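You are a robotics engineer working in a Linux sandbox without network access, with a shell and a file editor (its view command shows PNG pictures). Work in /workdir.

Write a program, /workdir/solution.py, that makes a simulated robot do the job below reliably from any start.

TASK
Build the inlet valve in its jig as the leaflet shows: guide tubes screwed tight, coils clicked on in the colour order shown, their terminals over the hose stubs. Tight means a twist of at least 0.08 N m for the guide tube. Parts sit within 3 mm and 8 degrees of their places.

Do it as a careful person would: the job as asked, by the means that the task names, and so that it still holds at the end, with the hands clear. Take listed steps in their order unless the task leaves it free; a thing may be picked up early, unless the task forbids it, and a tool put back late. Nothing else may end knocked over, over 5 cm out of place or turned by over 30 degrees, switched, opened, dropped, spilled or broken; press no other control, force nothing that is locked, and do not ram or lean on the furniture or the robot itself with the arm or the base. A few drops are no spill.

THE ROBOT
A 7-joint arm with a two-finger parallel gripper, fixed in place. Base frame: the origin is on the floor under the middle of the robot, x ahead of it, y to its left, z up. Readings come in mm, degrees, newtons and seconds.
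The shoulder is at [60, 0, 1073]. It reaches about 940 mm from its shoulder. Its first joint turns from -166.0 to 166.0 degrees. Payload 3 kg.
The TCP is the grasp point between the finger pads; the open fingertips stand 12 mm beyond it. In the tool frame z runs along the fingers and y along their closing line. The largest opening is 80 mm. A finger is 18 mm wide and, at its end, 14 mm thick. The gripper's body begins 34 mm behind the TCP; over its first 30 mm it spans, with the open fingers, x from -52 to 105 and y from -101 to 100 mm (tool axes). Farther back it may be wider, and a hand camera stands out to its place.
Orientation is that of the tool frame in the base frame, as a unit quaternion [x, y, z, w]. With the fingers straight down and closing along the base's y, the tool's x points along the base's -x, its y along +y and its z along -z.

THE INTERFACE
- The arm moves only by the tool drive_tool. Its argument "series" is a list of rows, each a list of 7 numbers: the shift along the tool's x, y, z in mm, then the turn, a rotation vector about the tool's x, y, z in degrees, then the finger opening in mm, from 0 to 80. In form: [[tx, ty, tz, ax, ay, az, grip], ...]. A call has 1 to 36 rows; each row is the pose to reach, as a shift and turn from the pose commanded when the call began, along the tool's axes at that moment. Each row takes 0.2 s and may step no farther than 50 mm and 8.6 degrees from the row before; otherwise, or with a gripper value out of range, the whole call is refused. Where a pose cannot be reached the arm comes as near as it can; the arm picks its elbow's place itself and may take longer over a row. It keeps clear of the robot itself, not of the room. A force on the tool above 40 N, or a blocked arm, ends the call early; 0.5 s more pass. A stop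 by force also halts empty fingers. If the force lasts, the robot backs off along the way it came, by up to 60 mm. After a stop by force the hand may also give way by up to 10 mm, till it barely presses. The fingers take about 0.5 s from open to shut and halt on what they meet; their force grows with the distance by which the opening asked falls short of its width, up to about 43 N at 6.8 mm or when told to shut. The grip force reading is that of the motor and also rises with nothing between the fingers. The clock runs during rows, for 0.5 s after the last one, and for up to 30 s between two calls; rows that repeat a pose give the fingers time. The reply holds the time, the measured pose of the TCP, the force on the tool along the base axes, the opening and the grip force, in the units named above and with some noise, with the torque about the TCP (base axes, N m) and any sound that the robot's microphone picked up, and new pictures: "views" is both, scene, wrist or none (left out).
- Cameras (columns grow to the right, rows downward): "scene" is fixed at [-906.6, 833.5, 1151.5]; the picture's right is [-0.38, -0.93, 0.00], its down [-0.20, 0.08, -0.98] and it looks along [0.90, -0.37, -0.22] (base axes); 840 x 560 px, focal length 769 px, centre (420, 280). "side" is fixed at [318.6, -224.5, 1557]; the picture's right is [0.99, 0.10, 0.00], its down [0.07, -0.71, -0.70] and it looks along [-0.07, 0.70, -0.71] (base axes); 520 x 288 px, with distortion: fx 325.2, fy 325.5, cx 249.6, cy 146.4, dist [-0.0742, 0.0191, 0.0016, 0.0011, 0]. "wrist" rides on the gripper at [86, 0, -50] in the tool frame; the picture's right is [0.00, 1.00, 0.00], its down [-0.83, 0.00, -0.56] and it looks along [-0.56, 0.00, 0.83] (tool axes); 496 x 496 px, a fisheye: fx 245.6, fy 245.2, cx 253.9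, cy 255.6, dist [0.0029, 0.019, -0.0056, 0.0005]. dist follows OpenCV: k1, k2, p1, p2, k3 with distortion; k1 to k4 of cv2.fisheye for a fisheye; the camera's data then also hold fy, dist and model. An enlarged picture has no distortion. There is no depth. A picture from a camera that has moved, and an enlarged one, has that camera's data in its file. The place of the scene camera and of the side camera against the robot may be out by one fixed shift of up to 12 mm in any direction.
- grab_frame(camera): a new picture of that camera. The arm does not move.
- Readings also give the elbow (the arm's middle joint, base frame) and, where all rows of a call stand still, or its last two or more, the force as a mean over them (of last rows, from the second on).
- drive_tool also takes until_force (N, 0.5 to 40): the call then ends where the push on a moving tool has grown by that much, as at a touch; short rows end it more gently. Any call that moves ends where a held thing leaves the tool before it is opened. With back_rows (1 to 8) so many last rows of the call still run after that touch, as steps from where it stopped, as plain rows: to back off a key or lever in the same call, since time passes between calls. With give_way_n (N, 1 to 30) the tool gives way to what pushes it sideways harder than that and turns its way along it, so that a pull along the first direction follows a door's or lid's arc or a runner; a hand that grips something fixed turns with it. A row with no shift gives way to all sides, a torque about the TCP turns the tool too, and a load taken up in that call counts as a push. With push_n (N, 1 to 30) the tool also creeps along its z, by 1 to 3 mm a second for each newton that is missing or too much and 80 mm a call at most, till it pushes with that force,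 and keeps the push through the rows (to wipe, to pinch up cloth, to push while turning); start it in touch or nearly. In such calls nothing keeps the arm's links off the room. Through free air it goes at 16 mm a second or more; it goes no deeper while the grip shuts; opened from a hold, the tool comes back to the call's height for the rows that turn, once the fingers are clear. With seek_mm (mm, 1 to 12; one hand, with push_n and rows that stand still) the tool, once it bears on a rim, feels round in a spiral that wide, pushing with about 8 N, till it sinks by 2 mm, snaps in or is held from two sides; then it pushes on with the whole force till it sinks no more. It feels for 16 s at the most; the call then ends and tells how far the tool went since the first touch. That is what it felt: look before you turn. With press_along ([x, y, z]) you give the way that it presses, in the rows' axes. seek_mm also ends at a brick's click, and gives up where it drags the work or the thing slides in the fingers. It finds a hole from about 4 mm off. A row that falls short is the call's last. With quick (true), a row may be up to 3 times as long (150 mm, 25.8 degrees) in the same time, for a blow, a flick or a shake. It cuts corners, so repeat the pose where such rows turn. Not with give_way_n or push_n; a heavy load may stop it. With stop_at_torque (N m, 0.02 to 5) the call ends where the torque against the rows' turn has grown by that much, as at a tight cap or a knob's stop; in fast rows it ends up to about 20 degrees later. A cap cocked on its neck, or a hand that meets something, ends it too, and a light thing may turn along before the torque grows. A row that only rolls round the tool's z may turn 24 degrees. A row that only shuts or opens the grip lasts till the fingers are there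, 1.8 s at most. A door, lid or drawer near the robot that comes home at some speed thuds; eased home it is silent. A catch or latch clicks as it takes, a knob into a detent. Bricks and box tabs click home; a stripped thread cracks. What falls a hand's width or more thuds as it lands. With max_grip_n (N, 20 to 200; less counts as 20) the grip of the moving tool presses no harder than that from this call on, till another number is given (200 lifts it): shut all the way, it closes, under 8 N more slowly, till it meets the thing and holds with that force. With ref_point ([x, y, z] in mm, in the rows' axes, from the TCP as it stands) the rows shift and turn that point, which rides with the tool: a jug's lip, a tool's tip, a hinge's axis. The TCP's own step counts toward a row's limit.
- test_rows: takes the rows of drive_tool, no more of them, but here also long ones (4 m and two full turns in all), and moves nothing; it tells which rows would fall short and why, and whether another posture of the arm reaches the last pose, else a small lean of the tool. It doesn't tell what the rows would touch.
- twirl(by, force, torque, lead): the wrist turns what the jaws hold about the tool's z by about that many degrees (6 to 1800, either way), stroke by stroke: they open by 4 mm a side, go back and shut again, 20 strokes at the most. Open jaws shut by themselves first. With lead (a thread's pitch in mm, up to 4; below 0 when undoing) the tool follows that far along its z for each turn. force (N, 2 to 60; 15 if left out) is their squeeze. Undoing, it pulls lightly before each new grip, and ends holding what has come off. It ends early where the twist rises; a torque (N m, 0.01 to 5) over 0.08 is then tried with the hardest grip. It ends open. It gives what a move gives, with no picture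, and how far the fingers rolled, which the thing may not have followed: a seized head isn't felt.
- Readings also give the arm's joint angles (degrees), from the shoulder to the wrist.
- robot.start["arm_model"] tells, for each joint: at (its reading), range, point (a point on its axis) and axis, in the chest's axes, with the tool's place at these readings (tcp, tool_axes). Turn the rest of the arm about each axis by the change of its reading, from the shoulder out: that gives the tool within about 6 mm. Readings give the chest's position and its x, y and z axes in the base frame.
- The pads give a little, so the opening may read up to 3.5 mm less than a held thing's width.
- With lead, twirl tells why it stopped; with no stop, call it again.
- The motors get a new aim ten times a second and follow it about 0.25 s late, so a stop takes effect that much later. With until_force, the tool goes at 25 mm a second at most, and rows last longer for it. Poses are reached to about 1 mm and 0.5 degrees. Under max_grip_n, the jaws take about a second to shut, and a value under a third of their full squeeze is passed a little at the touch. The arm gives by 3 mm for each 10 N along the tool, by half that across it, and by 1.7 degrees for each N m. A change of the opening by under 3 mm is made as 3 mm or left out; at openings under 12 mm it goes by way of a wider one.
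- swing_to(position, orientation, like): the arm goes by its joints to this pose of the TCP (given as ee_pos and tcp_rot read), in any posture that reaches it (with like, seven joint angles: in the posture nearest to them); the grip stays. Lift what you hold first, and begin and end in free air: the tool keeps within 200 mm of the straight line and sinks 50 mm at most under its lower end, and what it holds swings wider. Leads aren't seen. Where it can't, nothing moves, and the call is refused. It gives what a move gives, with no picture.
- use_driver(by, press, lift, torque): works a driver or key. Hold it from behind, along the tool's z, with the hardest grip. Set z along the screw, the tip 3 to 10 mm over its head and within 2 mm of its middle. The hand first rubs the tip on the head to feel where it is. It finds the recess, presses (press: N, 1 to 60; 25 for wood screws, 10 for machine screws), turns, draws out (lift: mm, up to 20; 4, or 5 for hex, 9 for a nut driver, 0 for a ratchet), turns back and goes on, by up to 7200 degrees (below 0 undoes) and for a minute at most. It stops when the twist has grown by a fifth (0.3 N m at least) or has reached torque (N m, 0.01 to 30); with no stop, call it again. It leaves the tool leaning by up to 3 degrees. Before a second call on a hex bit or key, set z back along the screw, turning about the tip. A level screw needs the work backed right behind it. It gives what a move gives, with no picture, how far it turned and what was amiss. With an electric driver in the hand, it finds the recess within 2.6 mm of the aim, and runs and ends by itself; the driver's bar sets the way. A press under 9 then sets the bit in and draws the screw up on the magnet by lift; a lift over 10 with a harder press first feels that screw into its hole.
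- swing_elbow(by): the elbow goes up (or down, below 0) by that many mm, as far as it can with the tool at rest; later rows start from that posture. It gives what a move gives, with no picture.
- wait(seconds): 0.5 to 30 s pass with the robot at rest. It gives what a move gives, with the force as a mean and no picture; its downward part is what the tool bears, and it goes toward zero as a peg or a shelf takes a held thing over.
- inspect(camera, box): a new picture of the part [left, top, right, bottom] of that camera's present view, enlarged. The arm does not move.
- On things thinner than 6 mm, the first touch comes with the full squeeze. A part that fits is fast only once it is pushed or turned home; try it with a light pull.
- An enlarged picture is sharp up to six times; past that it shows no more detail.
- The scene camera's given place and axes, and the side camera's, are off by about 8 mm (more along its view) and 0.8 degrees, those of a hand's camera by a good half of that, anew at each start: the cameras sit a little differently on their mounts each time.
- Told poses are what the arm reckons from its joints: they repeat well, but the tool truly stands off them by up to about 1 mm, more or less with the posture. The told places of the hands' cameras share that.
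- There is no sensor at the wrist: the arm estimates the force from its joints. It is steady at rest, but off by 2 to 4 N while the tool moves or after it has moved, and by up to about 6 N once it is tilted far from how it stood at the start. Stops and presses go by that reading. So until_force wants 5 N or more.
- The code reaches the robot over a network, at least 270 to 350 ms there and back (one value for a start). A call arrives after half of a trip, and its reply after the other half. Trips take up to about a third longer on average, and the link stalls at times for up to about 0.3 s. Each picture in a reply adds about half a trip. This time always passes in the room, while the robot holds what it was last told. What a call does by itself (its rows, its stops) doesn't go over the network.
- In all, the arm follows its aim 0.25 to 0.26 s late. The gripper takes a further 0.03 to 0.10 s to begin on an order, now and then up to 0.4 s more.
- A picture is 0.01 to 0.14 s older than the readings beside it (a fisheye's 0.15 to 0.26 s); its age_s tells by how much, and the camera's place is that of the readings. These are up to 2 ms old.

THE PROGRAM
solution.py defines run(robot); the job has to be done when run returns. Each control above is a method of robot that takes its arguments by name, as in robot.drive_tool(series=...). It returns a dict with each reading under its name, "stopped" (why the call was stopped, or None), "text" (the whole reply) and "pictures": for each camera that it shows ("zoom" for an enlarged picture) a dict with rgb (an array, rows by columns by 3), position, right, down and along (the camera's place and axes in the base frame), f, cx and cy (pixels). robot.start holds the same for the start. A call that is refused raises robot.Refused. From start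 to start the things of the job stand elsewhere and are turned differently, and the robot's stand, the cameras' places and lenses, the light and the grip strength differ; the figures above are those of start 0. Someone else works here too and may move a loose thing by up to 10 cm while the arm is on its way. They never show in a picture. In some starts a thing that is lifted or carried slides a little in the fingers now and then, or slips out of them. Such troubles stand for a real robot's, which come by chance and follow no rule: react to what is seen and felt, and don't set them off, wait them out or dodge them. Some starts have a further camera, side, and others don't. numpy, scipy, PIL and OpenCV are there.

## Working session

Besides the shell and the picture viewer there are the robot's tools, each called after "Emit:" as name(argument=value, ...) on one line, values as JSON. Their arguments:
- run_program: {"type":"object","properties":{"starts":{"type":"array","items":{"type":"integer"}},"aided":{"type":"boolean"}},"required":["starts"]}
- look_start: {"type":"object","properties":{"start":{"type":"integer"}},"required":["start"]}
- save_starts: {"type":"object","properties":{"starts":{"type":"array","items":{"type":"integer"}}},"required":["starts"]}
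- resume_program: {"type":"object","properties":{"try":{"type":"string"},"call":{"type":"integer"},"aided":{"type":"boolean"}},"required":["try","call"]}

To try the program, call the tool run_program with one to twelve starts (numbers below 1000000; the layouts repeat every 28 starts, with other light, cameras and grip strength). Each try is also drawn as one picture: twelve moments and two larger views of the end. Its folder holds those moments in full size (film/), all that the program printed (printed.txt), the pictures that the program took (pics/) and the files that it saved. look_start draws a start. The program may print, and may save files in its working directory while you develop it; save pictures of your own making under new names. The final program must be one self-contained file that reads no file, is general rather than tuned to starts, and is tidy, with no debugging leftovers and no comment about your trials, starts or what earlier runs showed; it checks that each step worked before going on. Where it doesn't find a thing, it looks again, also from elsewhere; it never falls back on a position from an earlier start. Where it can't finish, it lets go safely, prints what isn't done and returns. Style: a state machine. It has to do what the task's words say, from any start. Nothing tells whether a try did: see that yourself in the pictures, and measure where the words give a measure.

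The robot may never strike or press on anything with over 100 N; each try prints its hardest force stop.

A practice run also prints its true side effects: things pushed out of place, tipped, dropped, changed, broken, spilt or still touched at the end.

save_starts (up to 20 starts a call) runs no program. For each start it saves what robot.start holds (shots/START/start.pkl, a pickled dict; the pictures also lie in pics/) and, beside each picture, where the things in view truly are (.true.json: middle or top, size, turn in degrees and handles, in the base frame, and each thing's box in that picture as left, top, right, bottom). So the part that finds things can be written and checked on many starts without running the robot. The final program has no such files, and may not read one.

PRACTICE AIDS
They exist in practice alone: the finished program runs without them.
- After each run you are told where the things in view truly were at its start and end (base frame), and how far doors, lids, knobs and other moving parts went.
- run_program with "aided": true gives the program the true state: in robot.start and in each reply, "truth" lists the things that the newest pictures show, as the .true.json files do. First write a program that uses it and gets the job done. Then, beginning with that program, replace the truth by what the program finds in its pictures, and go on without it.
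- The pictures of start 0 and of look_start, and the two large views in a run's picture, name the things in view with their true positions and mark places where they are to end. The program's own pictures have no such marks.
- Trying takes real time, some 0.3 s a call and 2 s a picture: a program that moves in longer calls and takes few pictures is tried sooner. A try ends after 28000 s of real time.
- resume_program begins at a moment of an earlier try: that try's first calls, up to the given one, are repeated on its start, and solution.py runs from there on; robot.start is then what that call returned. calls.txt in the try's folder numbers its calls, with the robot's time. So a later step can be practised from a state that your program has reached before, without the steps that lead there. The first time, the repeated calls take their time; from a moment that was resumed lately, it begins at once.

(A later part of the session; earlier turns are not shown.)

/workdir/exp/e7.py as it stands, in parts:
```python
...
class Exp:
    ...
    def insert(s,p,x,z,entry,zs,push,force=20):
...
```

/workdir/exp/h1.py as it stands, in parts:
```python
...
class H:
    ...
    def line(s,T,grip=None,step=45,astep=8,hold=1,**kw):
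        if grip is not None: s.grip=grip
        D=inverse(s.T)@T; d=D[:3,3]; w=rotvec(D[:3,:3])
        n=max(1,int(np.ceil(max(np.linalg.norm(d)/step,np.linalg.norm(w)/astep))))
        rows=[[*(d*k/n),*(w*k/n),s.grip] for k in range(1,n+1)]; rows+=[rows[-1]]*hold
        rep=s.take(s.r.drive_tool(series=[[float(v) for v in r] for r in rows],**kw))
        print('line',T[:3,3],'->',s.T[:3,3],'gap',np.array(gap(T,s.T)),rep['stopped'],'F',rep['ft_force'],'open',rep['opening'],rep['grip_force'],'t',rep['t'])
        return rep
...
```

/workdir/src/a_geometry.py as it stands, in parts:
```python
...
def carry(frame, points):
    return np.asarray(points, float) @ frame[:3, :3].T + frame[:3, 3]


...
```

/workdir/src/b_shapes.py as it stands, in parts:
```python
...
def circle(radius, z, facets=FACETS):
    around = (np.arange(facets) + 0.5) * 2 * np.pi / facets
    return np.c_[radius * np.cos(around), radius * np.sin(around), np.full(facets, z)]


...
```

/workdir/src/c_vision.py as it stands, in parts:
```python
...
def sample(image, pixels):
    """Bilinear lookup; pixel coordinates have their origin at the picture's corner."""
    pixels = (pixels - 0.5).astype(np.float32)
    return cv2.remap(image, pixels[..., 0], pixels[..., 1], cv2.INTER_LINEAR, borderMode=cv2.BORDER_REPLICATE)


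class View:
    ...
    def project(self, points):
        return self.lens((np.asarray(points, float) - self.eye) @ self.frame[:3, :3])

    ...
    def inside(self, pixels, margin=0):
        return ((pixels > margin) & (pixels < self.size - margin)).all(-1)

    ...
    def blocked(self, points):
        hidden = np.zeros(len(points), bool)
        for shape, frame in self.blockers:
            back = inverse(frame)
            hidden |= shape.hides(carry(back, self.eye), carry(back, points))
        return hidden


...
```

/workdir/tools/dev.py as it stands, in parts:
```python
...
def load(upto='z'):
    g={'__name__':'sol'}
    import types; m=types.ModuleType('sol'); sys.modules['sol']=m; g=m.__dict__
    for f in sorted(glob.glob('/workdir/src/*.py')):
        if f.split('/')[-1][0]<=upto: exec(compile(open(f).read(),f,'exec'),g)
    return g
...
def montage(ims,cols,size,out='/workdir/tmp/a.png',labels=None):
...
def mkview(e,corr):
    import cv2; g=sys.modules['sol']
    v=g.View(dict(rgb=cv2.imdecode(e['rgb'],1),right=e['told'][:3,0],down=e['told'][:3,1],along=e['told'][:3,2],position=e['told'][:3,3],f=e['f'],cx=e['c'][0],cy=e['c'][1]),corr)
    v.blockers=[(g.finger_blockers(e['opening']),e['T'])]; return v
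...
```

Emit:
run_program(starts=[44,45,46,47,48,49,50,51,52,53,54,55], aided=true)

```text
start 44: the program ran to its end; ended at 177 s after 111 calls; force stops 0; side effects: none; picture: runs/018_start44/film.png
truly, at the start (base frame, mm): diaphragm middle [352.0, 378.0, 750.0], turned -97.0 degrees; plunger middle [378.0, 501.0, 768.0], turned 139.0 degrees; diaphragm middle [425.0, 352.0, 764.0], turned -48.0 degrees; plunger middle [469.0, 485.0, 768.0], turned 93.0 degrees; diaphragm middle [567.0, 384.0, 764.0], turned 126.0 degrees; plunger middle [470.0, 392.0, 768.0], turned -90.0 degrees; inlet strainer middle [481.0, 333.0, 767.0], turned 113.0 degrees; guide tube middle [537.0, -111.0, 767.0], turned -28.0 degrees; red coil middle [381.0, 183.0, 769.0], turned -14.0 degrees; guide tube middle [587.0, 276.0, 767.0], turned -118.0 degrees; blue coil middle [458.0, -203.0, 756.0], turned -6.0 degrees; guide tube middle [557.0, 97.0, 767.0], turned -127.0 degrees; green coil middle [600.0, -97.0, 769.0], turned 68.0 degrees; inlet valve body middle [491.0, 200.0, 778.0], turned -90.0 degrees; inlet valve board middle [500.0, 200.0, 751.0], turned -90.0 degrees
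truly, at the end (base frame, mm): diaphragm middle [352.0, 378.0, 750.0], turned -97.0 degrees; plunger middle [378.0, 501.0, 768.0], turned 139.0 degrees; diaphragm middle [425.0, 352.0, 764.0], turned -48.0 degrees; plunger middle [469.0, 485.0, 768.0], turned 93.0 degrees; diaphragm middle [567.0, 384.0, 764.0], turned 126.0 degrees; plunger middle [470.0, 392.0, 768.0], turned -90.0 degrees; inlet strainer middle [481.0, 333.0, 767.0], turned 113.0 degrees; guide tube middle [537.0, -111.0, 767.0], turned -28.0 degrees; red coil middle [381.0, 183.0, 769.0], turned -14.0 degrees; guide tube middle [587.0, 276.0, 767.0], turned -118.0 degrees; blue coil middle [458.0, -203.0, 756.0], turned -6.0 degrees; guide tube middle [557.0, 97.0, 767.0], turned -127.0 degrees; green coil middle [600.0, -97.0, 769.0], turned 68.0 degrees; inlet valve body middle [491.0, 200.0, 778.0], turned -90.0 degrees; inlet valve board middle [500.0, 200.0, 751.0], turned -90.0 degrees
truly, parts that move: orange gun brake knob turns from 0 (shut) to 180 (open) degrees: 0 at the start, 0 to 0 on the way, 0 at the end; orange gun hub turns from 0 (shut) to 360 (open) degrees: -0 at the start, -0 to -0 on the way, -0 at the end
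ok True True [499.86 199.62 753.15] -90.1139032949957 [ 1.31 -4.14 -5.18] [0.11 0.08 0.17] leaf [  0.73 164.18   0.63]
shunned []

start 45: the program ran to its end; ended at 162 s after 112 calls; force stops 0; side effects: none; picture: runs/018_start45/film.png
truly, at the start (base frame, mm): diaphragm middle [667.0, 358.0, 764.0], turned -60.0 degrees; plunger middle [568.0, 427.0, 768.0], turned -101.0 degrees; diaphragm middle [487.0, 323.0, 764.0], turned -101.0 degrees; plunger middle [580.0, 666.0, 745.0], turned -178.0 degrees; diaphragm middle [541.0, 592.0, 764.0], turned -28.0 degrees; plunger middle [491.0, 527.0, 768.0], turned -177.0 degrees; inlet strainer middle [543.0, 535.0, 767.0], turned -105.0 degrees; guide tube middle [671.0, 281.0, 767.0], turned 36.0 degrees; red coil middle [518.0, 63.0, 769.0], turned 70.0 degrees; guide tube middle [762.0, 256.0, 753.0], turned 130.0 degrees; blue coil middle [772.0, 7.0, 756.0], turned 121.0 degrees; guide tube middle [600.0, 6.0, 767.0], turned 58.0 degrees; green coil middle [669.0, 188.0, 769.0], turned 89.0 degrees; inlet valve body middle [591.0, 300.0, 778.0], turned -90.0 degrees; inlet valve board middle [600.0, 300.0, 751.0], turned -90.0 degrees
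truly, at the end (base frame, mm): diaphragm middle [667.0, 358.0, 764.0], turned -60.0 degrees; plunger middle [568.0, 427.0, 768.0], turned -101.0 degrees; diaphragm middle [487.0, 323.0, 764.0], turned -101.0 degrees; plunger middle [580.0, 666.0, 745.0], turned -178.0 degrees; diaphragm middle [541.0, 592.0, 764.0], turned -28.0 degrees; plunger middle [491.0, 527.0, 768.0], turned -177.0 degrees; inlet strainer middle [543.0, 535.0, 767.0], turned -105.0 degrees; guide tube middle [671.0, 281.0, 767.0], turned 36.0 degrees; red coil middle [518.0, 63.0, 769.0], turned 70.0 degrees; guide tube middle [762.0, 256.0, 753.0], turned 130.0 degrees; blue coil middle [772.0, 7.0, 756.0], turned 121.0 degrees; guide tube middle [600.0, 6.0, 767.0], turned 58.0 degrees; green coil middle [669.0, 188.0, 769.0], turned 89.0 degrees; inlet valve body middle [591.0, 300.0, 778.0], turned -90.0 degrees; inlet valve board middle [600.0, 300.0, 751.0], turned -90.0 degrees
truly, parts that move: orange gun brake knob turns from 0 (shut) to 180 (open) degrees: 0 at the start, 0 to 0 on the way, 0 at the end; orange gun hub turns from 0 (shut) to 360 (open) degrees: -0 at the start, -0 to -0 on the way, -0 at the end
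ok True True [601.01 299.59 754.56] -90.03899013786588 [1.6  3.46 0.41] [0.03 0.56 0.01] leaf [-68.   180.18  -1.51]
shunned []

start 46: the program ran to its end; ended at 179 s after 112 calls; force stops 0; side effects: none; picture: runs/018_start46/film.png
truly, at the start (base frame, mm): diaphragm middle [614.0, 236.0, 764.0], turned 140.0 degrees; plunger middle [467.0, 642.0, 768.0], turned -40.0 degrees; diaphragm middle [397.0, 577.0, 764.0], turned -40.0 degrees; plunger middle [644.0, 330.0, 745.0], turned 85.0 degrees; diaphragm middle [377.0, 391.0, 764.0], turned -55.0 degrees; plunger middle [361.0, 457.0, 754.0], turned 176.0 degrees; inlet strainer middle [528.0, 583.0, 767.0], turned -106.0 degrees; guide tube middle [357.0, 234.0, 761.0], turned -171.0 degrees; red coil middle [424.0, -20.0, 769.0], turned -115.0 degrees; guide tube middle [570.0, 317.0, 767.0], turned -90.0 degrees; blue coil middle [380.0, 81.0, 769.0], turned 27.0 degrees; guide tube middle [566.0, 117.0, 767.0], turned -50.0 degrees; green coil middle [508.0, -5.0, 769.0], turned 88.0 degrees; inlet valve body middle [491.0, 300.0, 778.0], turned -90.0 degrees; inlet valve board middle [500.0, 300.0, 751.0], turned -90.0 degrees
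truly, at the end (base frame, mm): diaphragm middle [614.0, 236.0, 764.0], turned 140.0 degrees; plunger middle [467.0, 642.0, 768.0], turned -40.0 degrees; diaphragm middle [397.0, 577.0, 764.0], turned -40.0 degrees; plunger middle [644.0, 330.0, 745.0], turned 85.0 degrees; diaphragm middle [377.0, 391.0, 764.0], turned -55.0 degrees; plunger middle [361.0, 457.0, 754.0], turned 176.0 degrees; inlet strainer middle [528.0, 583.0, 767.0], turned -106.0 degrees; guide tube middle [357.0, 234.0, 761.0], turned -171.0 degrees; red coil middle [424.0, -20.0, 769.0], turned -115.0 degrees; guide tube middle [570.0, 317.0, 767.0], turned -90.0 degrees; blue coil middle [380.0, 81.0, 769.0], turned 27.0 degrees; guide tube middle [566.0, 117.0, 767.0], turned -50.0 degrees; green coil middle [508.0, -5.0, 769.0], turned 88.0 degrees; inlet valve body middle [491.0, 300.0, 778.0], turned -90.0 degrees; inlet valve board middle [500.0, 300.0, 751.0], turned -90.0 degrees
truly, parts that move: orange gun brake knob turns from 0 (shut) to 180 (open) degrees: 0 at the start, 0 to 0 on the way, 0 at the end; orange gun hub turns from 0 (shut) to 360 (open) degrees: -0 at the start, -0 to -0 on the way, -0 at the end
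ok True True [500.19 300.69 754.29] -89.76084462808716 [ 5.6   1.97 -3.69] [-0.08  0.27 -0.58] leaf [114.86 157.35  -1.9 ]
shunned []

start 47: the program ran to its end; ended at 168 s after 111 calls; force stops 0; side effects: none; picture: runs/018_start47/film.png
truly, at the start (base frame, mm): diaphragm middle [503.0, -138.0, 764.0], turned 24.0 degrees; plunger middle [585.0, 9.0, 754.0], turned -140.0 degrees; diaphragm middle [630.0, -42.0, 764.0], turned 149.0 degrees; plunger middle [677.0, -163.0, 768.0], turned -136.0 degrees; diaphragm middle [782.0, -171.0, 764.0], turned -98.0 degrees; plunger middle [865.0, -64.0, 768.0], turned -34.0 degrees; inlet strainer middle [856.0, 84.0, 753.0], turned -15.0 degrees; guide tube middle [604.0, -263.0, 767.0], turned -13.0 degrees; red coil middle [669.0, -235.0, 769.0], turned 97.0 degrees; guide tube middle [428.0, -372.0, 767.0], turned -38.0 degrees; blue coil middle [403.0, -431.0, 769.0], turned 130.0 degrees; guide tube middle [450.0, -179.0, 767.0], turned 143.0 degrees; green coil middle [349.0, -321.0, 769.0], turned -148.0 degrees; inlet valve body middle [595.0, -170.0, 778.0], turned -135.0 degrees; inlet valve board middle [601.0, -177.0, 751.0], turned -135.0 degrees
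truly, at the end (base frame, mm): diaphragm middle [503.0, -138.0, 764.0], turned 24.0 degrees; plunger middle [585.0, 9.0, 754.0], turned -140.0 degrees; diaphragm middle [630.0, -42.0, 764.0], turned 149.0 degrees; plunger middle [677.0, -163.0, 768.0], turned -136.0 degrees; diaphragm middle [782.0, -171.0, 764.0], turned -98.0 degrees; plunger middle [865.0, -64.0, 768.0], turned -34.0 degrees; inlet strainer middle [856.0, 84.0, 753.0], turned -15.0 degrees; guide tube middle [604.0, -263.0, 767.0], turned -13.0 degrees; red coil middle [669.0, -235.0, 769.0], turned 97.0 degrees; guide tube middle [428.0, -372.0, 767.0], turned -38.0 degrees; blue coil middle [403.0, -431.0, 769.0], turned 130.0 degrees; guide tube middle [450.0, -179.0, 767.0], turned 143.0 degrees; green coil middle [349.0, -321.0, 769.0], turned -148.0 degrees; inlet valve body middle [595.0, -170.0, 778.0], turned -135.0 degrees; inlet valve board middle [601.0, -177.0, 751.0], turned -135.0 degrees; inlet valve leaflet middle [869.0, -298.0, 873.0], turned -138.0 degrees
truly, parts that move: orange gun brake knob turns from 0 (shut) to 180 (open) degrees: 0 at the start, 0 to 0 on the way, 0 at the end; orange gun hub turns from 0 (shut) to 360 (open) degrees: -0 at the start, -0 to -0 on the way, -0 at the end
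ok True True [ 600.1  -177.6   753.05] -134.91479128437336 [-1.65  3.74 -9.23] [-0.7   0.65 -0.16] leaf [-107.04  173.23   -2.59]
shunned []

start 48: the program ran to its end; ended at 178 s after 111 calls; force stops 0; side effects: none; picture: runs/018_start48/film.png
truly, at the start (base frame, mm): diaphragm middle [337.0, 590.0, 764.0], turned -14.0 degrees; plunger middle [218.0, 426.0, 745.0], turned 138.0 degrees; diaphragm middle [122.0, 680.0, 764.0], turned -7.0 degrees; plunger middle [392.0, 636.0, 768.0], turned -82.0 degrees; diaphragm middle [76.0, 755.0, 764.0], turned -45.0 degrees; plunger middle [245.0, 778.0, 768.0], turned 16.0 degrees; inlet strainer middle [230.0, 711.0, 767.0], turned 11.0 degrees; guide tube middle [621.0, 405.0, 767.0], turned -25.0 degrees; red coil middle [534.0, 417.0, 769.0], turned -44.0 degrees; guide tube middle [308.0, 384.0, 767.0], turned -84.0 degrees; blue coil middle [413.0, 279.0, 769.0], turned -135.0 degrees; guide tube middle [310.0, 313.0, 753.0], turned -81.0 degrees; green coil middle [573.0, 342.0, 769.0], turned 63.0 degrees
truly, at the end (base frame, mm): diaphragm middle [337.0, 590.0, 764.0], turned -14.0 degrees; plunger middle [218.0, 426.0, 745.0], turned 138.0 degrees; diaphragm middle [122.0, 680.0, 764.0], turned -7.0 degrees; plunger middle [392.0, 636.0, 768.0], turned -82.0 degrees; diaphragm middle [76.0, 755.0, 764.0], turned -45.0 degrees; plunger middle [245.0, 778.0, 768.0], turned 16.0 degrees; inlet strainer middle [230.0, 711.0, 767.0], turned 11.0 degrees; guide tube middle [621.0, 405.0, 767.0], turned -25.0 degrees; red coil middle [534.0, 417.0, 769.0], turned -44.0 degrees; guide tube middle [373.0, 356.0, 781.0], turned -169.0 degrees; blue coil middle [413.0,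 279.0, 769.0], turned -135.0 degrees; guide tube middle [310.0, 313.0, 753.0], turned -81.0 degrees; green coil middle [573.0, 342.0, 769.0], turned 63.0 degrees; inlet valve body middle [312.0, 524.0, 778.0], turned -45.0 degrees; inlet valve board middle [318.0, 530.0, 751.0], turned -45.0 degrees
truly, parts that move: orange gun brake knob turns from 0 (shut) to 180 (open) degrees: 0 at the start, 0 to 0 on the way, 0 at the end
ok True True [317.94 530.46 753.35] -44.963649205672624 [1.39 2.73 3.81] [-0.42  0.05  0.23] leaf [-14.53 197.25   0.41]
shunned []

start 49: the program ran to its end; ended at 171 s after 111 calls; force stops 0; side effects: none; picture: runs/018_start49/film.png
truly, at the start (base frame, mm): diaphragm middle [706.0, 300.0, 764.0], turned -70.0 degrees; plunger middle [508.0, 218.0, 768.0], turned -152.0 degrees; diaphragm middle [471.0, 330.0, 763.0], turned -7.0 degrees; plunger middle [530.0, 88.0, 768.0], turned -19.0 degrees; diaphragm middle [654.0, 188.0, 764.0], turned -97.0 degrees; plunger middle [574.0, 496.0, 768.0], turned -88.0 degrees; inlet strainer middle [675.0, 368.0, 767.0], turned 53.0 degrees; guide tube middle [581.0, -214.0, 761.0], turned -104.0 degrees; red coil middle [534.0, -21.0, 769.0], turned 36.0 degrees; guide tube middle [698.0, -175.0, 767.0], turned -124.0 degrees; blue coil middle [441.0, 19.0, 757.0], turned -56.0 degrees; guide tube middle [779.0, 47.0, 753.0], turned 156.0 degrees; green coil middle [434.0, -87.0, 756.0], turned -102.0 degrees; inlet valve body middle [591.0, 150.0, 778.0], turned -90.0 degrees; inlet valve board middle [600.0, 150.0, 751.0], turned -90.0 degrees
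truly, at the end (base frame, mm): diaphragm middle [706.0, 300.0, 764.0], turned -70.0 degrees; plunger middle [508.0, 218.0, 768.0], turned -152.0 degrees; diaphragm middle [471.0, 330.0, 763.0], turned -7.0 degrees; diaphragm middle [654.0, 188.0, 764.0], turned -97.0 degrees; plunger middle [574.0, 496.0, 768.0], turned -88.0 degrees; inlet strainer middle [675.0, 368.0, 767.0], turned 53.0 degrees; guide tube middle [581.0, -214.0, 761.0], turned -104.0 degrees; red coil middle [534.0, -21.0, 769.0], turned 36.0 degrees; guide tube middle [698.0, -175.0, 767.0], turned -124.0 degrees; blue coil middle [441.0, 19.0, 757.0], turned -56.0 degrees; guide tube middle [779.0, 47.0, 753.0], turned 156.0 degrees; green coil middle [434.0, -87.0, 756.0], turned -102.0 degrees; inlet valve body middle [591.0, 150.0, 778.0], turned -90.0 degrees; inlet valve board middle [600.0, 150.0, 751.0], turned -90.0 degrees
truly, parts that move: orange gun brake knob turns from 0 (shut) to 180 (open) degrees: 0 at the start, 0 to 0 on the way, 0 at the end
ok True True [600.4  150.11 753.67] -89.95297780305174 [-1.22  5.49  5.14] [ 0.46 -0.2  -0.11] leaf [ 39.13 190.51  -1.01]
shunned []

start 50: the program ran to its end; ended at 167 s after 111 calls; force stops 0; side effects: none; picture: runs/018_start50/film.png
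truly, at the start (base frame, mm): diaphragm middle [585.0, 348.0, 764.0], turned -25.0 degrees; plunger middle [449.0, 615.0, 754.0], turned 159.0 degrees; diaphragm middle [610.0, 305.0, 764.0], turned 99.0 degrees; plunger middle [390.0, 467.0, 768.0], turned 177.0 degrees; diaphragm middle [406.0, 545.0, 764.0], turned -92.0 degrees; plunger middle [459.0, 430.0, 768.0], turned -165.0 degrees; inlet strainer middle [434.0, 343.0, 767.0], turned -173.0 degrees; guide tube middle [382.0, 364.0, 767.0], turned 87.0 degrees; red coil middle [342.0, 75.0, 756.0], turned -87.0 degrees; guide tube middle [494.0, -150.0, 753.0], turned -97.0 degrees; blue coil middle [643.0, -34.0, 765.0], turned -121.0 degrees; guide tube middle [481.0, 45.0, 767.0], turned -170.0 degrees; green coil middle [390.0, -18.0, 769.0], turned 130.0 degrees; inlet valve body middle [491.0, 250.0, 778.0], turned -90.0 degrees; inlet valve board middle [500.0, 250.0, 751.0], turned -90.0 degrees; inlet valve leaflet middle [777.0, 271.0, 873.0], turned -82.0 degrees
truly, at the end (base frame, mm): diaphragm middle [585.0, 348.0, 764.0], turned -25.0 degrees; plunger middle [449.0, 615.0, 754.0], turned 159.0 degrees; diaphragm middle [610.0, 305.0, 764.0], turned 99.0 degrees; plunger middle [390.0, 467.0, 768.0], turned 177.0 degrees; diaphragm middle [406.0, 545.0, 764.0], turned -92.0 degrees; plunger middle [459.0, 430.0, 768.0], turned -165.0 degrees; inlet strainer middle [434.0, 343.0, 767.0], turned -173.0 degrees; guide tube middle [382.0, 364.0, 767.0], turned 87.0 degrees; red coil middle [342.0, 75.0, 756.0], turned -87.0 degrees; guide tube middle [494.0, -150.0, 753.0], turned -97.0 degrees; blue coil middle [643.0, -34.0, 765.0], turned -121.0 degrees; guide tube middle [481.0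, 45.0, 767.0], turned -170.0 degrees; green coil middle [390.0, -18.0, 769.0], turned 130.0 degrees; inlet valve body middle [491.0, 250.0, 778.0], turned -90.0 degrees; inlet valve board middle [500.0, 250.0, 751.0], turned -90.0 degrees; inlet valve leaflet middle [777.0, 271.0, 873.0], turned -82.0 degrees
truly, parts that move: orange gun brake knob turns from 0 (shut) to 180 (open) degrees: 0 at the start, 0 to 0 on the way, 0 at the end; orange gun hub turns from 0 (shut) to 360 (open) degrees: -0 at the start, -0 to -0 on the way, -0 at the end
ok True True [500.03 250.14 753.03] -89.90120408644346 [-3.52  6.22  6.53] [ 0.37  0.64 -0.18] leaf [ -6.35 172.11   2.48]
shunned []

start 51: the program ran to its end; ended at 163 s after 111 calls; force stops 0; side effects: none; picture: runs/018_start51/film.png
truly, at the start (base frame, mm): diaphragm middle [511.0, 603.0, 764.0], turned 150.0 degrees; plunger middle [405.0, 654.0, 768.0], turned 84.0 degrees; diaphragm middle [303.0, 472.0, 750.0], turned 124.0 degrees; plunger middle [488.0, 556.0, 768.0], turned -90.0 degrees; diaphragm middle [544.0, 428.0, 764.0], turned 134.0 degrees; plunger middle [510.0, 405.0, 768.0], turned -2.0 degrees; inlet strainer middle [472.0, 481.0, 767.0], turned -138.0 degrees; guide tube middle [558.0, 342.0, 767.0], turned 24.0 degrees; red coil middle [355.0, 339.0, 769.0], turned 155.0 degrees; guide tube middle [519.0, 287.0, 767.0], turned 92.0 degrees; blue coil middle [537.0, -42.0, 756.0], turned 38.0 degrees; guide tube middle [405.0, 216.0, 767.0], turned 16.0 degrees; green coil middle [540.0, 235.0, 769.0], turned 89.0 degrees; inlet valve body middle [441.0, 350.0, 778.0], turned -90.0 degrees; inlet valve board middle [450.0, 350.0, 751.0], turned -90.0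 degrees; inlet valve leaflet middle [750.0, 363.0, 873.0], turned -103.0 degrees
truly, at the end (base frame, mm): diaphragm middle [511.0, 603.0, 764.0], turned 150.0 degrees; plunger middle [405.0, 654.0, 768.0], turned 84.0 degrees; diaphragm middle [303.0, 472.0, 750.0], turned 124.0 degrees; plunger middle [488.0, 556.0, 768.0], turned -90.0 degrees; diaphragm middle [544.0, 428.0, 764.0], turned 134.0 degrees; plunger middle [510.0, 405.0, 768.0], turned -2.0 degrees; inlet strainer middle [472.0, 481.0, 767.0], turned -138.0 degrees; guide tube middle [558.0, 342.0, 767.0], turned 24.0 degrees; red coil middle [355.0, 339.0, 769.0], turned 155.0 degrees; guide tube middle [519.0, 287.0, 767.0], turned 92.0 degrees; blue coil middle [537.0, -42.0, 756.0], turned 38.0 degrees; guide tube middle [405.0, 216.0, 767.0], turned 16.0 degrees; green coil middle [540.0, 235.0, 769.0], turned 89.0 degrees; inlet valve body middle [441.0, 350.0, 778.0], turned -90.0 degrees; inlet valve board middle [450.0, 350.0, 751.0], turned -90.0 degrees; inlet valve leaflet middle [750.0, 363.0, 873.0], turned -103.0 degrees
truly, parts that move: orange gun brake knob turns from 0 (shut) to 180 (open) degrees: 0 at the start, 0 to 0 on the way, 0 at the end; orange gun hub turns from 0 (shut) to 360 (open) degrees: -0 at the start, -0 to -0 on the way, -0 at the end
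ok True True [449.95 351.12 753.09] -89.5903741718221 [4.54 6.03 1.03] [ 0.31 -0.34 -0.71] leaf [-34.7  197.13  -0.58]
shunned []

start 52: the program ran to its end; ended at 175 s after 111 calls; force stops 0; side effects: none; picture: runs/018_start52/film.png
truly, at the start (base frame, mm): diaphragm middle [309.0, 526.0, 755.0], turned -20.0 degrees; plunger middle [523.0, 664.0, 754.0], turned 100.0 degrees; diaphragm middle [518.0, 424.0, 764.0], turned -23.0 degrees; plunger middle [329.0, 330.0, 768.0], turned 159.0 degrees; diaphragm middle [455.0, 661.0, 755.0], turned 3.0 degrees; plunger middle [421.0, 544.0, 768.0], turned -77.0 degrees; inlet strainer middle [336.0, 371.0, 767.0], turned 156.0 degrees; guide tube middle [457.0, 0.0, 767.0], turned -120.0 degrees; red coil middle [283.0, 276.0, 762.0], turned 98.0 degrees; guide tube middle [579.0, 125.0, 763.0], turned -4.0 degrees; blue coil middle [316.0, 180.0, 769.0], turned -132.0 degrees; guide tube middle [571.0, 46.0, 767.0], turned 33.0 degrees; green coil middle [537.0, 365.0, 769.0], turned 176.0 degrees; inlet valve body middle [441.0, 300.0, 778.0], turned -90.0 degrees; inlet valve board middle [450.0, 300.0, 751.0], turned -90.0 degrees; inlet valve leaflet middle [753.0, 287.0, 873.0], turned -78.0 degrees
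truly, at the end (base frame, mm): diaphragm middle [309.0, 526.0, 755.0], turned -20.0 degrees; plunger middle [523.0, 664.0, 754.0], turned 100.0 degrees; diaphragm middle [518.0, 424.0, 764.0], turned -23.0 degrees; plunger middle [329.0, 330.0, 768.0], turned 159.0 degrees; diaphragm middle [455.0, 661.0, 755.0], turned 3.0 degrees; plunger middle [421.0, 544.0, 768.0], turned -77.0 degrees; inlet strainer middle [336.0, 371.0, 767.0], turned 156.0 degrees; guide tube middle [457.0, 0.0, 767.0], turned -120.0 degrees; red coil middle [283.0, 276.0, 762.0], turned 98.0 degrees; guide tube middle [579.0, 125.0, 763.0], turned -4.0 degrees; blue coil middle [316.0, 180.0, 769.0], turned -132.0 degrees; guide tube middle [571.0, 46.0, 767.0], turned 33.0 degrees; green coil middle [537.0, 365.0, 769.0], turned 176.0 degrees; inlet valve body middle [441.0, 300.0, 778.0], turned -90.0 degrees; inlet valve board middle [450.0, 300.0, 751.0], turned -90.0 degrees; inlet valve leaflet middle [753.0, 287.0, 873.0], turned -78.0 degrees
truly, parts that move: orange gun brake knob turns from 0 (shut) to 180 (open) degrees: 0 at the start, 0 to 0 on the way, 0 at the end; orange gun hub turns from 0 (shut) to 360 (open) degrees: -0 at the start, -0 to -0 on the way, -0 at the end
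ok True True [450.28 299.4  752.77] -89.88210013540353 [-1.07 -1.92  3.05] [ 0.1   0.33 -0.34] leaf [ 34.83 201.11  -0.08]
shunned []

start 53: the program ran to its end; ended at 165 s after 117 calls; force stops 0; side effects: none; picture: runs/018_start53/film.png
truly, at the start (base frame, mm): diaphragm middle [320.0, 619.0, 764.0], turned -139.0 degrees; plunger middle [68.0, 750.0, 768.0], turned -39.0 degrees; diaphragm middle [43.0, 534.0, 755.0], turned -115.0 degrees; plunger middle [122.0, 810.0, 768.0], turned 19.0 degrees; diaphragm middle [-137.0, 708.0, 750.0], turned 12.0 degrees; plunger middle [12.0, 634.0, 768.0], turned 142.0 degrees; inlet strainer middle [51.0, 595.0, 767.0], turned 164.0 degrees; guide tube middle [309.0, 503.0, 767.0], turned -3.0 degrees; red coil middle [278.0, 368.0, 769.0], turned -144.0 degrees; guide tube middle [170.0, 453.0, 767.0], turned -113.0 degrees; blue coil middle [389.0, 519.0, 769.0], turned -161.0 degrees; guide tube middle [344.0, 323.0, 758.0], turned -18.0 degrees; green coil middle [137.0, 728.0, 769.0], turned 17.0 degrees; inlet valve body middle [135.0, 630.0, 778.0], turned -45.0 degrees; inlet valve board middle [141.0, 636.0, 751.0], turned -45.0 degrees
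truly, at the end (base frame, mm): diaphragm middle [320.0, 619.0, 764.0], turned -139.0 degrees; plunger middle [68.0, 750.0, 768.0], turned -39.0 degrees; diaphragm middle [43.0, 534.0, 755.0], turned -115.0 degrees; plunger middle [122.0, 810.0, 768.0], turned 19.0 degrees; diaphragm middle [-137.0, 708.0, 750.0], turned 12.0 degrees; plunger middle [12.0, 634.0, 768.0], turned 142.0 degrees; inlet strainer middle [51.0, 595.0, 767.0], turned 164.0 degrees; guide tube middle [309.0, 503.0, 767.0], turned -3.0 degrees; red coil middle [278.0, 368.0, 769.0], turned -144.0 degrees; guide tube middle [170.0, 453.0, 767.0], turned -113.0 degrees; blue coil middle [389.0, 519.0, 769.0], turned -161.0 degrees; guide tube middle [344.0, 323.0, 758.0], turned -18.0 degrees; green coil middle [137.0, 728.0, 769.0], turned 17.0 degrees; inlet valve body middle [135.0, 630.0, 778.0], turned -45.0 degrees; inlet valve board middle [141.0, 636.0, 751.0], turned -45.0 degrees
truly, parts that move: orange gun brake knob turns from 0 (shut) to 180 (open) degrees: 0 at the start, 0 to 0 on the way, 0 at the end; orange gun hub turns from 0 (shut) to 360 (open) degrees: -0 at the start, -0 to -0 on the way, -0 at the end
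ok True True [141.   636.75 753.35] -44.574822315038666 [-3.51 -1.28  3.08] [ 0.32  0.79 -0.07] leaf [ 41.33 190.48  -1.38]
shunned [[121.34  46.25  -2.97  68.32 -14.79  61.75  80.26]]

start 54: the program ran to its end; ended at 177 s after 111 calls; force stops 0; side effects: none; picture: runs/018_start54/film.png
truly, at the start (base frame, mm): diaphragm middle [152.0, 415.0, 750.0], turned 136.0 degrees; plunger middle [252.0, 598.0, 768.0], turned -170.0 degrees; diaphragm middle [112.0, 835.0, 754.0], turned -69.0 degrees; plunger middle [164.0, 475.0, 768.0], turned -153.0 degrees; diaphragm middle [67.0, 542.0, 764.0], turned -163.0 degrees; plunger middle [276.0, 585.0, 768.0], turned 155.0 degrees; inlet strainer middle [258.0, 357.0, 767.0], turned -32.0 degrees; guide tube middle [404.0, 504.0, 767.0], turned 78.0 degrees; red coil middle [521.0, 295.0, 769.0], turned 19.0 degrees; guide tube middle [544.0, 218.0, 753.0], turned -30.0 degrees; blue coil middle [379.0, 176.0, 755.0], turned -5.0 degrees; guide tube middle [640.0, 320.0, 753.0], turned -98.0 degrees; green coil middle [592.0, 433.0, 756.0], turned 89.0 degrees; inlet valve body middle [277.0, 489.0, 778.0], turned -45.0 degrees; inlet valve board middle [283.0, 495.0, 751.0], turned -45.0 degrees
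truly, at the end (base frame, mm): diaphragm middle [152.0, 415.0, 750.0], turned 136.0 degrees; plunger middle [252.0, 598.0, 768.0], turned -170.0 degrees; diaphragm middle [112.0, 835.0, 754.0], turned -69.0 degrees; plunger middle [164.0, 475.0, 768.0], turned -153.0 degrees; diaphragm middle [67.0, 542.0, 764.0], turned -163.0 degrees; plunger middle [276.0, 585.0, 768.0], turned 155.0 degrees; inlet strainer middle [258.0, 357.0, 767.0], turned -32.0 degrees; guide tube middle [404.0, 504.0, 767.0], turned 78.0 degrees; red coil middle [521.0, 295.0, 769.0], turned 19.0 degrees; guide tube middle [544.0, 218.0, 753.0], turned -30.0 degrees; blue coil middle [379.0, 176.0, 755.0], turned -5.0 degrees; guide tube middle [640.0, 320.0, 753.0], turned -98.0 degrees; green coil middle [592.0, 433.0, 756.0], turned 89.0 degrees; inlet valve leaflet middle [451.0, 742.0, 873.0], turned -45.0 degrees; clear tape roll middle [312.0, 1062.0, 776.0], turned -46.0 degrees; clear tape end middle [271.0, 1101.0, 776.0], turned to 0.0 degrees (shut 0.0, open 140.0)
truly, parts that move: clear tape end turns from 0 (shut) to 140 (open) degrees: 0 at the start, 0 to 0 on the way, 0 at the end; orange gun brake knob turns from 0 (shut) to 180 (open) degrees: 0 at the start, 0 to 0 on the way, 0 at the end
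ok True True [282.22 495.15 753.43] -44.55670799132836 [2.92 1.77 1.7 ] [ 0.08 -0.04 -0.6 ] leaf [-53.52 191.09  -2.23]
shunned []

start 55: the program ran to its end; ended at 170 s after 111 calls; force stops 0; side effects: none; picture: runs/018_start55/film.png
truly, at the start (base frame, mm): diaphragm middle [491.0, 194.0, 764.0], turned 118.0 degrees; plunger middle [373.0, 233.0, 768.0], turned 39.0 degrees; diaphragm middle [462.0, 512.0, 764.0], turned 147.0 degrees; plunger middle [649.0, 582.0, 745.0], turned 42.0 degrees; diaphragm middle [625.0, 416.0, 764.0], turned -10.0 degrees; plunger middle [574.0, 358.0, 768.0], turned -32.0 degrees; inlet strainer middle [355.0, 600.0, 753.0], turned -145.0 degrees; guide tube middle [386.0, 311.0, 767.0], turned -145.0 degrees; red coil middle [600.0, 293.0, 769.0], turned -102.0 degrees; guide tube middle [528.0, 134.0, 767.0], turned 48.0 degrees; blue coil middle [598.0, 164.0, 769.0], turned 69.0 degrees; guide tube middle [327.0, 86.0, 753.0], turned 64.0 degrees; green coil middle [447.0, 110.0, 769.0], turned -107.0 degrees
truly, at the end (base frame, mm): diaphragm middle [491.0, 194.0, 764.0], turned 118.0 degrees; plunger middle [373.0, 233.0, 768.0], turned 39.0 degrees; diaphragm middle [462.0, 512.0, 764.0], turned 147.0 degrees; plunger middle [649.0, 582.0, 745.0], turned 42.0 degrees; diaphragm middle [625.0, 416.0, 764.0], turned -10.0 degrees; plunger middle [574.0, 358.0, 768.0], turned -32.0 degrees; inlet strainer middle [355.0, 600.0, 753.0], turned -145.0 degrees; guide tube middle [386.0, 311.0, 767.0], turned -145.0 degrees; red coil middle [600.0, 293.0, 769.0], turned -102.0 degrees; guide tube middle [528.0, 134.0, 767.0], turned 48.0 degrees; blue coil middle [598.0, 164.0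, 769.0], turned 69.0 degrees; guide tube middle [327.0, 86.0, 753.0], turned 64.0 degrees; green coil middle [447.0, 110.0, 769.0], turned -107.0 degrees; inlet valve body middle [491.0, 350.0, 778.0], turned -90.0 degrees; inlet valve board middle [500.0, 350.0, 751.0], turned -90.0 degrees
truly, parts that move: orange gun brake knob turns from 0 (shut) to 180 (open) degrees: 0 at the start, 0 to 0 on the way, 0 at the end; orange gun hub turns from 0 (shut) to 360 (open) degrees: -0 at the start, -0 to -0 on the way, -0 at the end
ok True True [499.31 350.85 753.69] -89.69732947759574 [-3.65 -1.56  7.31] [ 0.05  0.21 -0.25] leaf [  2.93 161.4    0.64]
shunned []
```

```bash
cd /workdir; cat tools/logmont.py; ls runs | tail -30; cat > tools/data.py <<'E'
import sys,glob,pickle
sys.path.insert(0,'/workdir/tools')
from dev import *
def data(i):
    return pickle.load(open(glob.glob(f'/workdir/runs/01[678]_start{28+i%28}/log.pkl')[0],'rb'))
E
python3 - <<'E'
import sys; sys.path.insert(0,'tools')
from data import *; globals().update(load())
D=data(2)
es=[e for e in D['log'] if e['tag'].startswith('tile')]
ims=[cv2.imdecode(e['rgb'],1) for e in es]
print(ims[0].shape,[e['f'] for e in es][:3])
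montage(ims,5,400,labels=[e['tag'] for e in es])
E
```

```text
import sys; sys.path.insert(0,'tools')
from dev import *; import cv2
d=pickle.load(open(sys.argv[1],'rb')); tags=sys.argv[2].split(','); cols=int(sys.argv[3]); size=int(sys.argv[4]); gam=float(sys.argv[5]) if len(sys.argv)>5 else .8
L=[(i,e) for i,e in enumerate(d['log']) if e['tag'] in tags or tags==['all'] or str(i) in tags]
montage([(255*(cv2.imdecode(e['rgb'],1)/255.)**gam).astype(np.uint8) for i,e in L],cols,size,labels=[f"{i} {e['tag']}" for i,e in L])
014_start28
015_start28
016_start28
016_start29
016_start30
016_start31
017_start32
017_start33
017_start34
017_start35
017_start36
017_start37
017_start38
017_start39
017_start40
017_start41
017_start42
017_start43
018_start44
018_start45
018_start46
018_start47
018_start48
018_start49
018_start50
018_start51
018_start52
018_start53
018_start54
018_start55
(496, 496, 3) [np.float64(527.4), np.float64(527.1), np.float64(526.8)]
```

View /workdir/tmp/a.png

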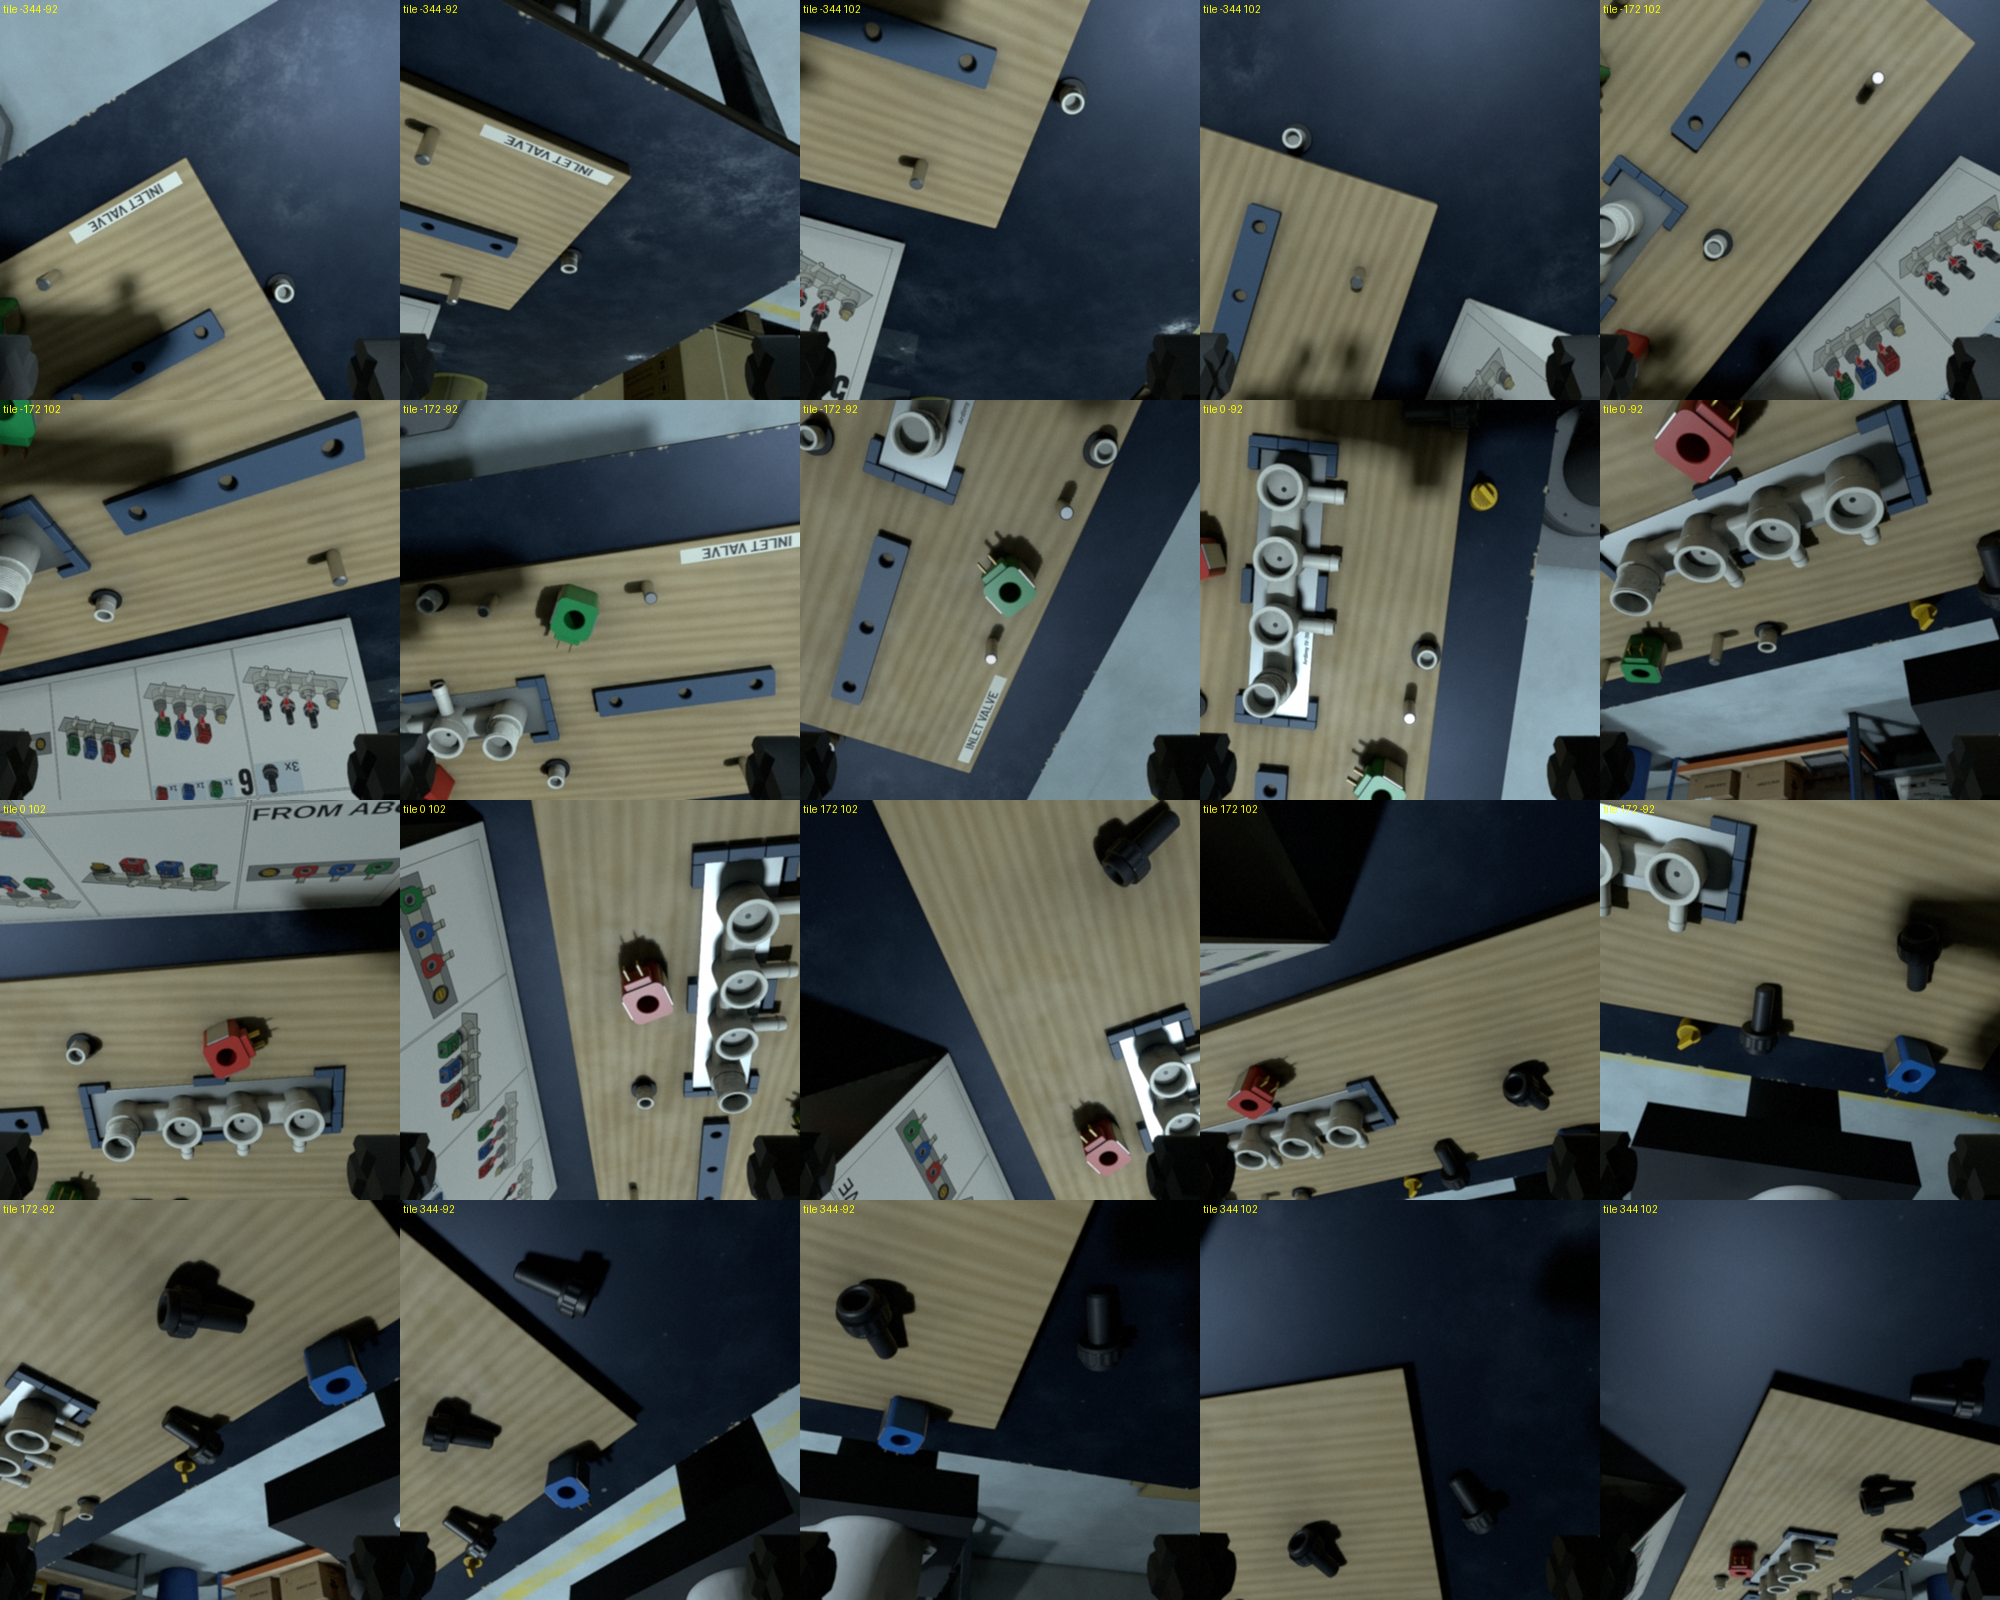

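```bash
cd /workdir; cat > tmp/c1.py <<'E'
import sys; sys.path.insert(0,'tools')
from data import *; globals().update(load())
pts={k:[] for k in ('red','blue','green','strainer','guide','wood','table','rack')}
rng=np.random.default_rng(0)
for i in range(28):
    D=data(i); B=D['B']
    for e in D['log']:
        if not e['tag'].startswith('tile'): continue
        v=mkview(e,D['correction']); im=cv2.GaussianBlur(v.rgb.astype(np.float32),(0,0),1.5)
        def add(k,P):
            px=v.project(P); ok=v.inside(px,5)&~v.blocked(P)
            if ok.any(): pts[k].append(sample(im,px[ok][None])[0])
        for t in D['truth']:
            for k in pts:
                if k in t['name']: add(k,np.array(t['centre'])+D['bias']+rng.uniform(-1,1,(12,3))*(9 if 'coil' in t['name'] else 4)+Z*(0 if 'coil' in t['name'] else -2))
        add('wood',carry(B,np.c_[rng.uniform(130,340,6),rng.uniform(-120,120,6),np.zeros(6)]))
        add('table',carry(B,np.c_[rng.uniform(370,440,6)*rng.choice([-1,1],6),rng.uniform(-160,160,6),np.zeros(6)-14]))
        add('rack',carry(B,np.c_[rng.uniform(-300,-160,3),rng.uniform(-10,10,3),np.zeros(3)+8]))
cols=dict(red=(255,0,0),blue=(0,80,255),green=(0,200,0),strainer=(255,220,0),guide=(0,0,0),wood=(160,110,60),table=(255,0,255),rack=(0,200,200))
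ims=[]
for c in (10,25):
  im=np.full((900,900,3),255,np.uint8)
  for g in np.arange(-2,2.1,.5):
    u=int(450+g*220); cv2.line(im,(u,0),(u,900),(200,200,200)); cv2.line(im,(0,u),(900,u),(200,200,200))
  for k,p in pts.items():
    p=np.log(np.concatenate(p)+c); a=p[:,0]-p[:,1]; b=p[:,2]-p[:,1]
    for x,y in zip(a,b): cv2.circle(im,(int(450+x*220),int(450-y*220)),1,cols[k],-1)
  ims.append(im)
montage(ims,2,900)
E
python3 tmp/c1.py
```

```text
(no output)
```

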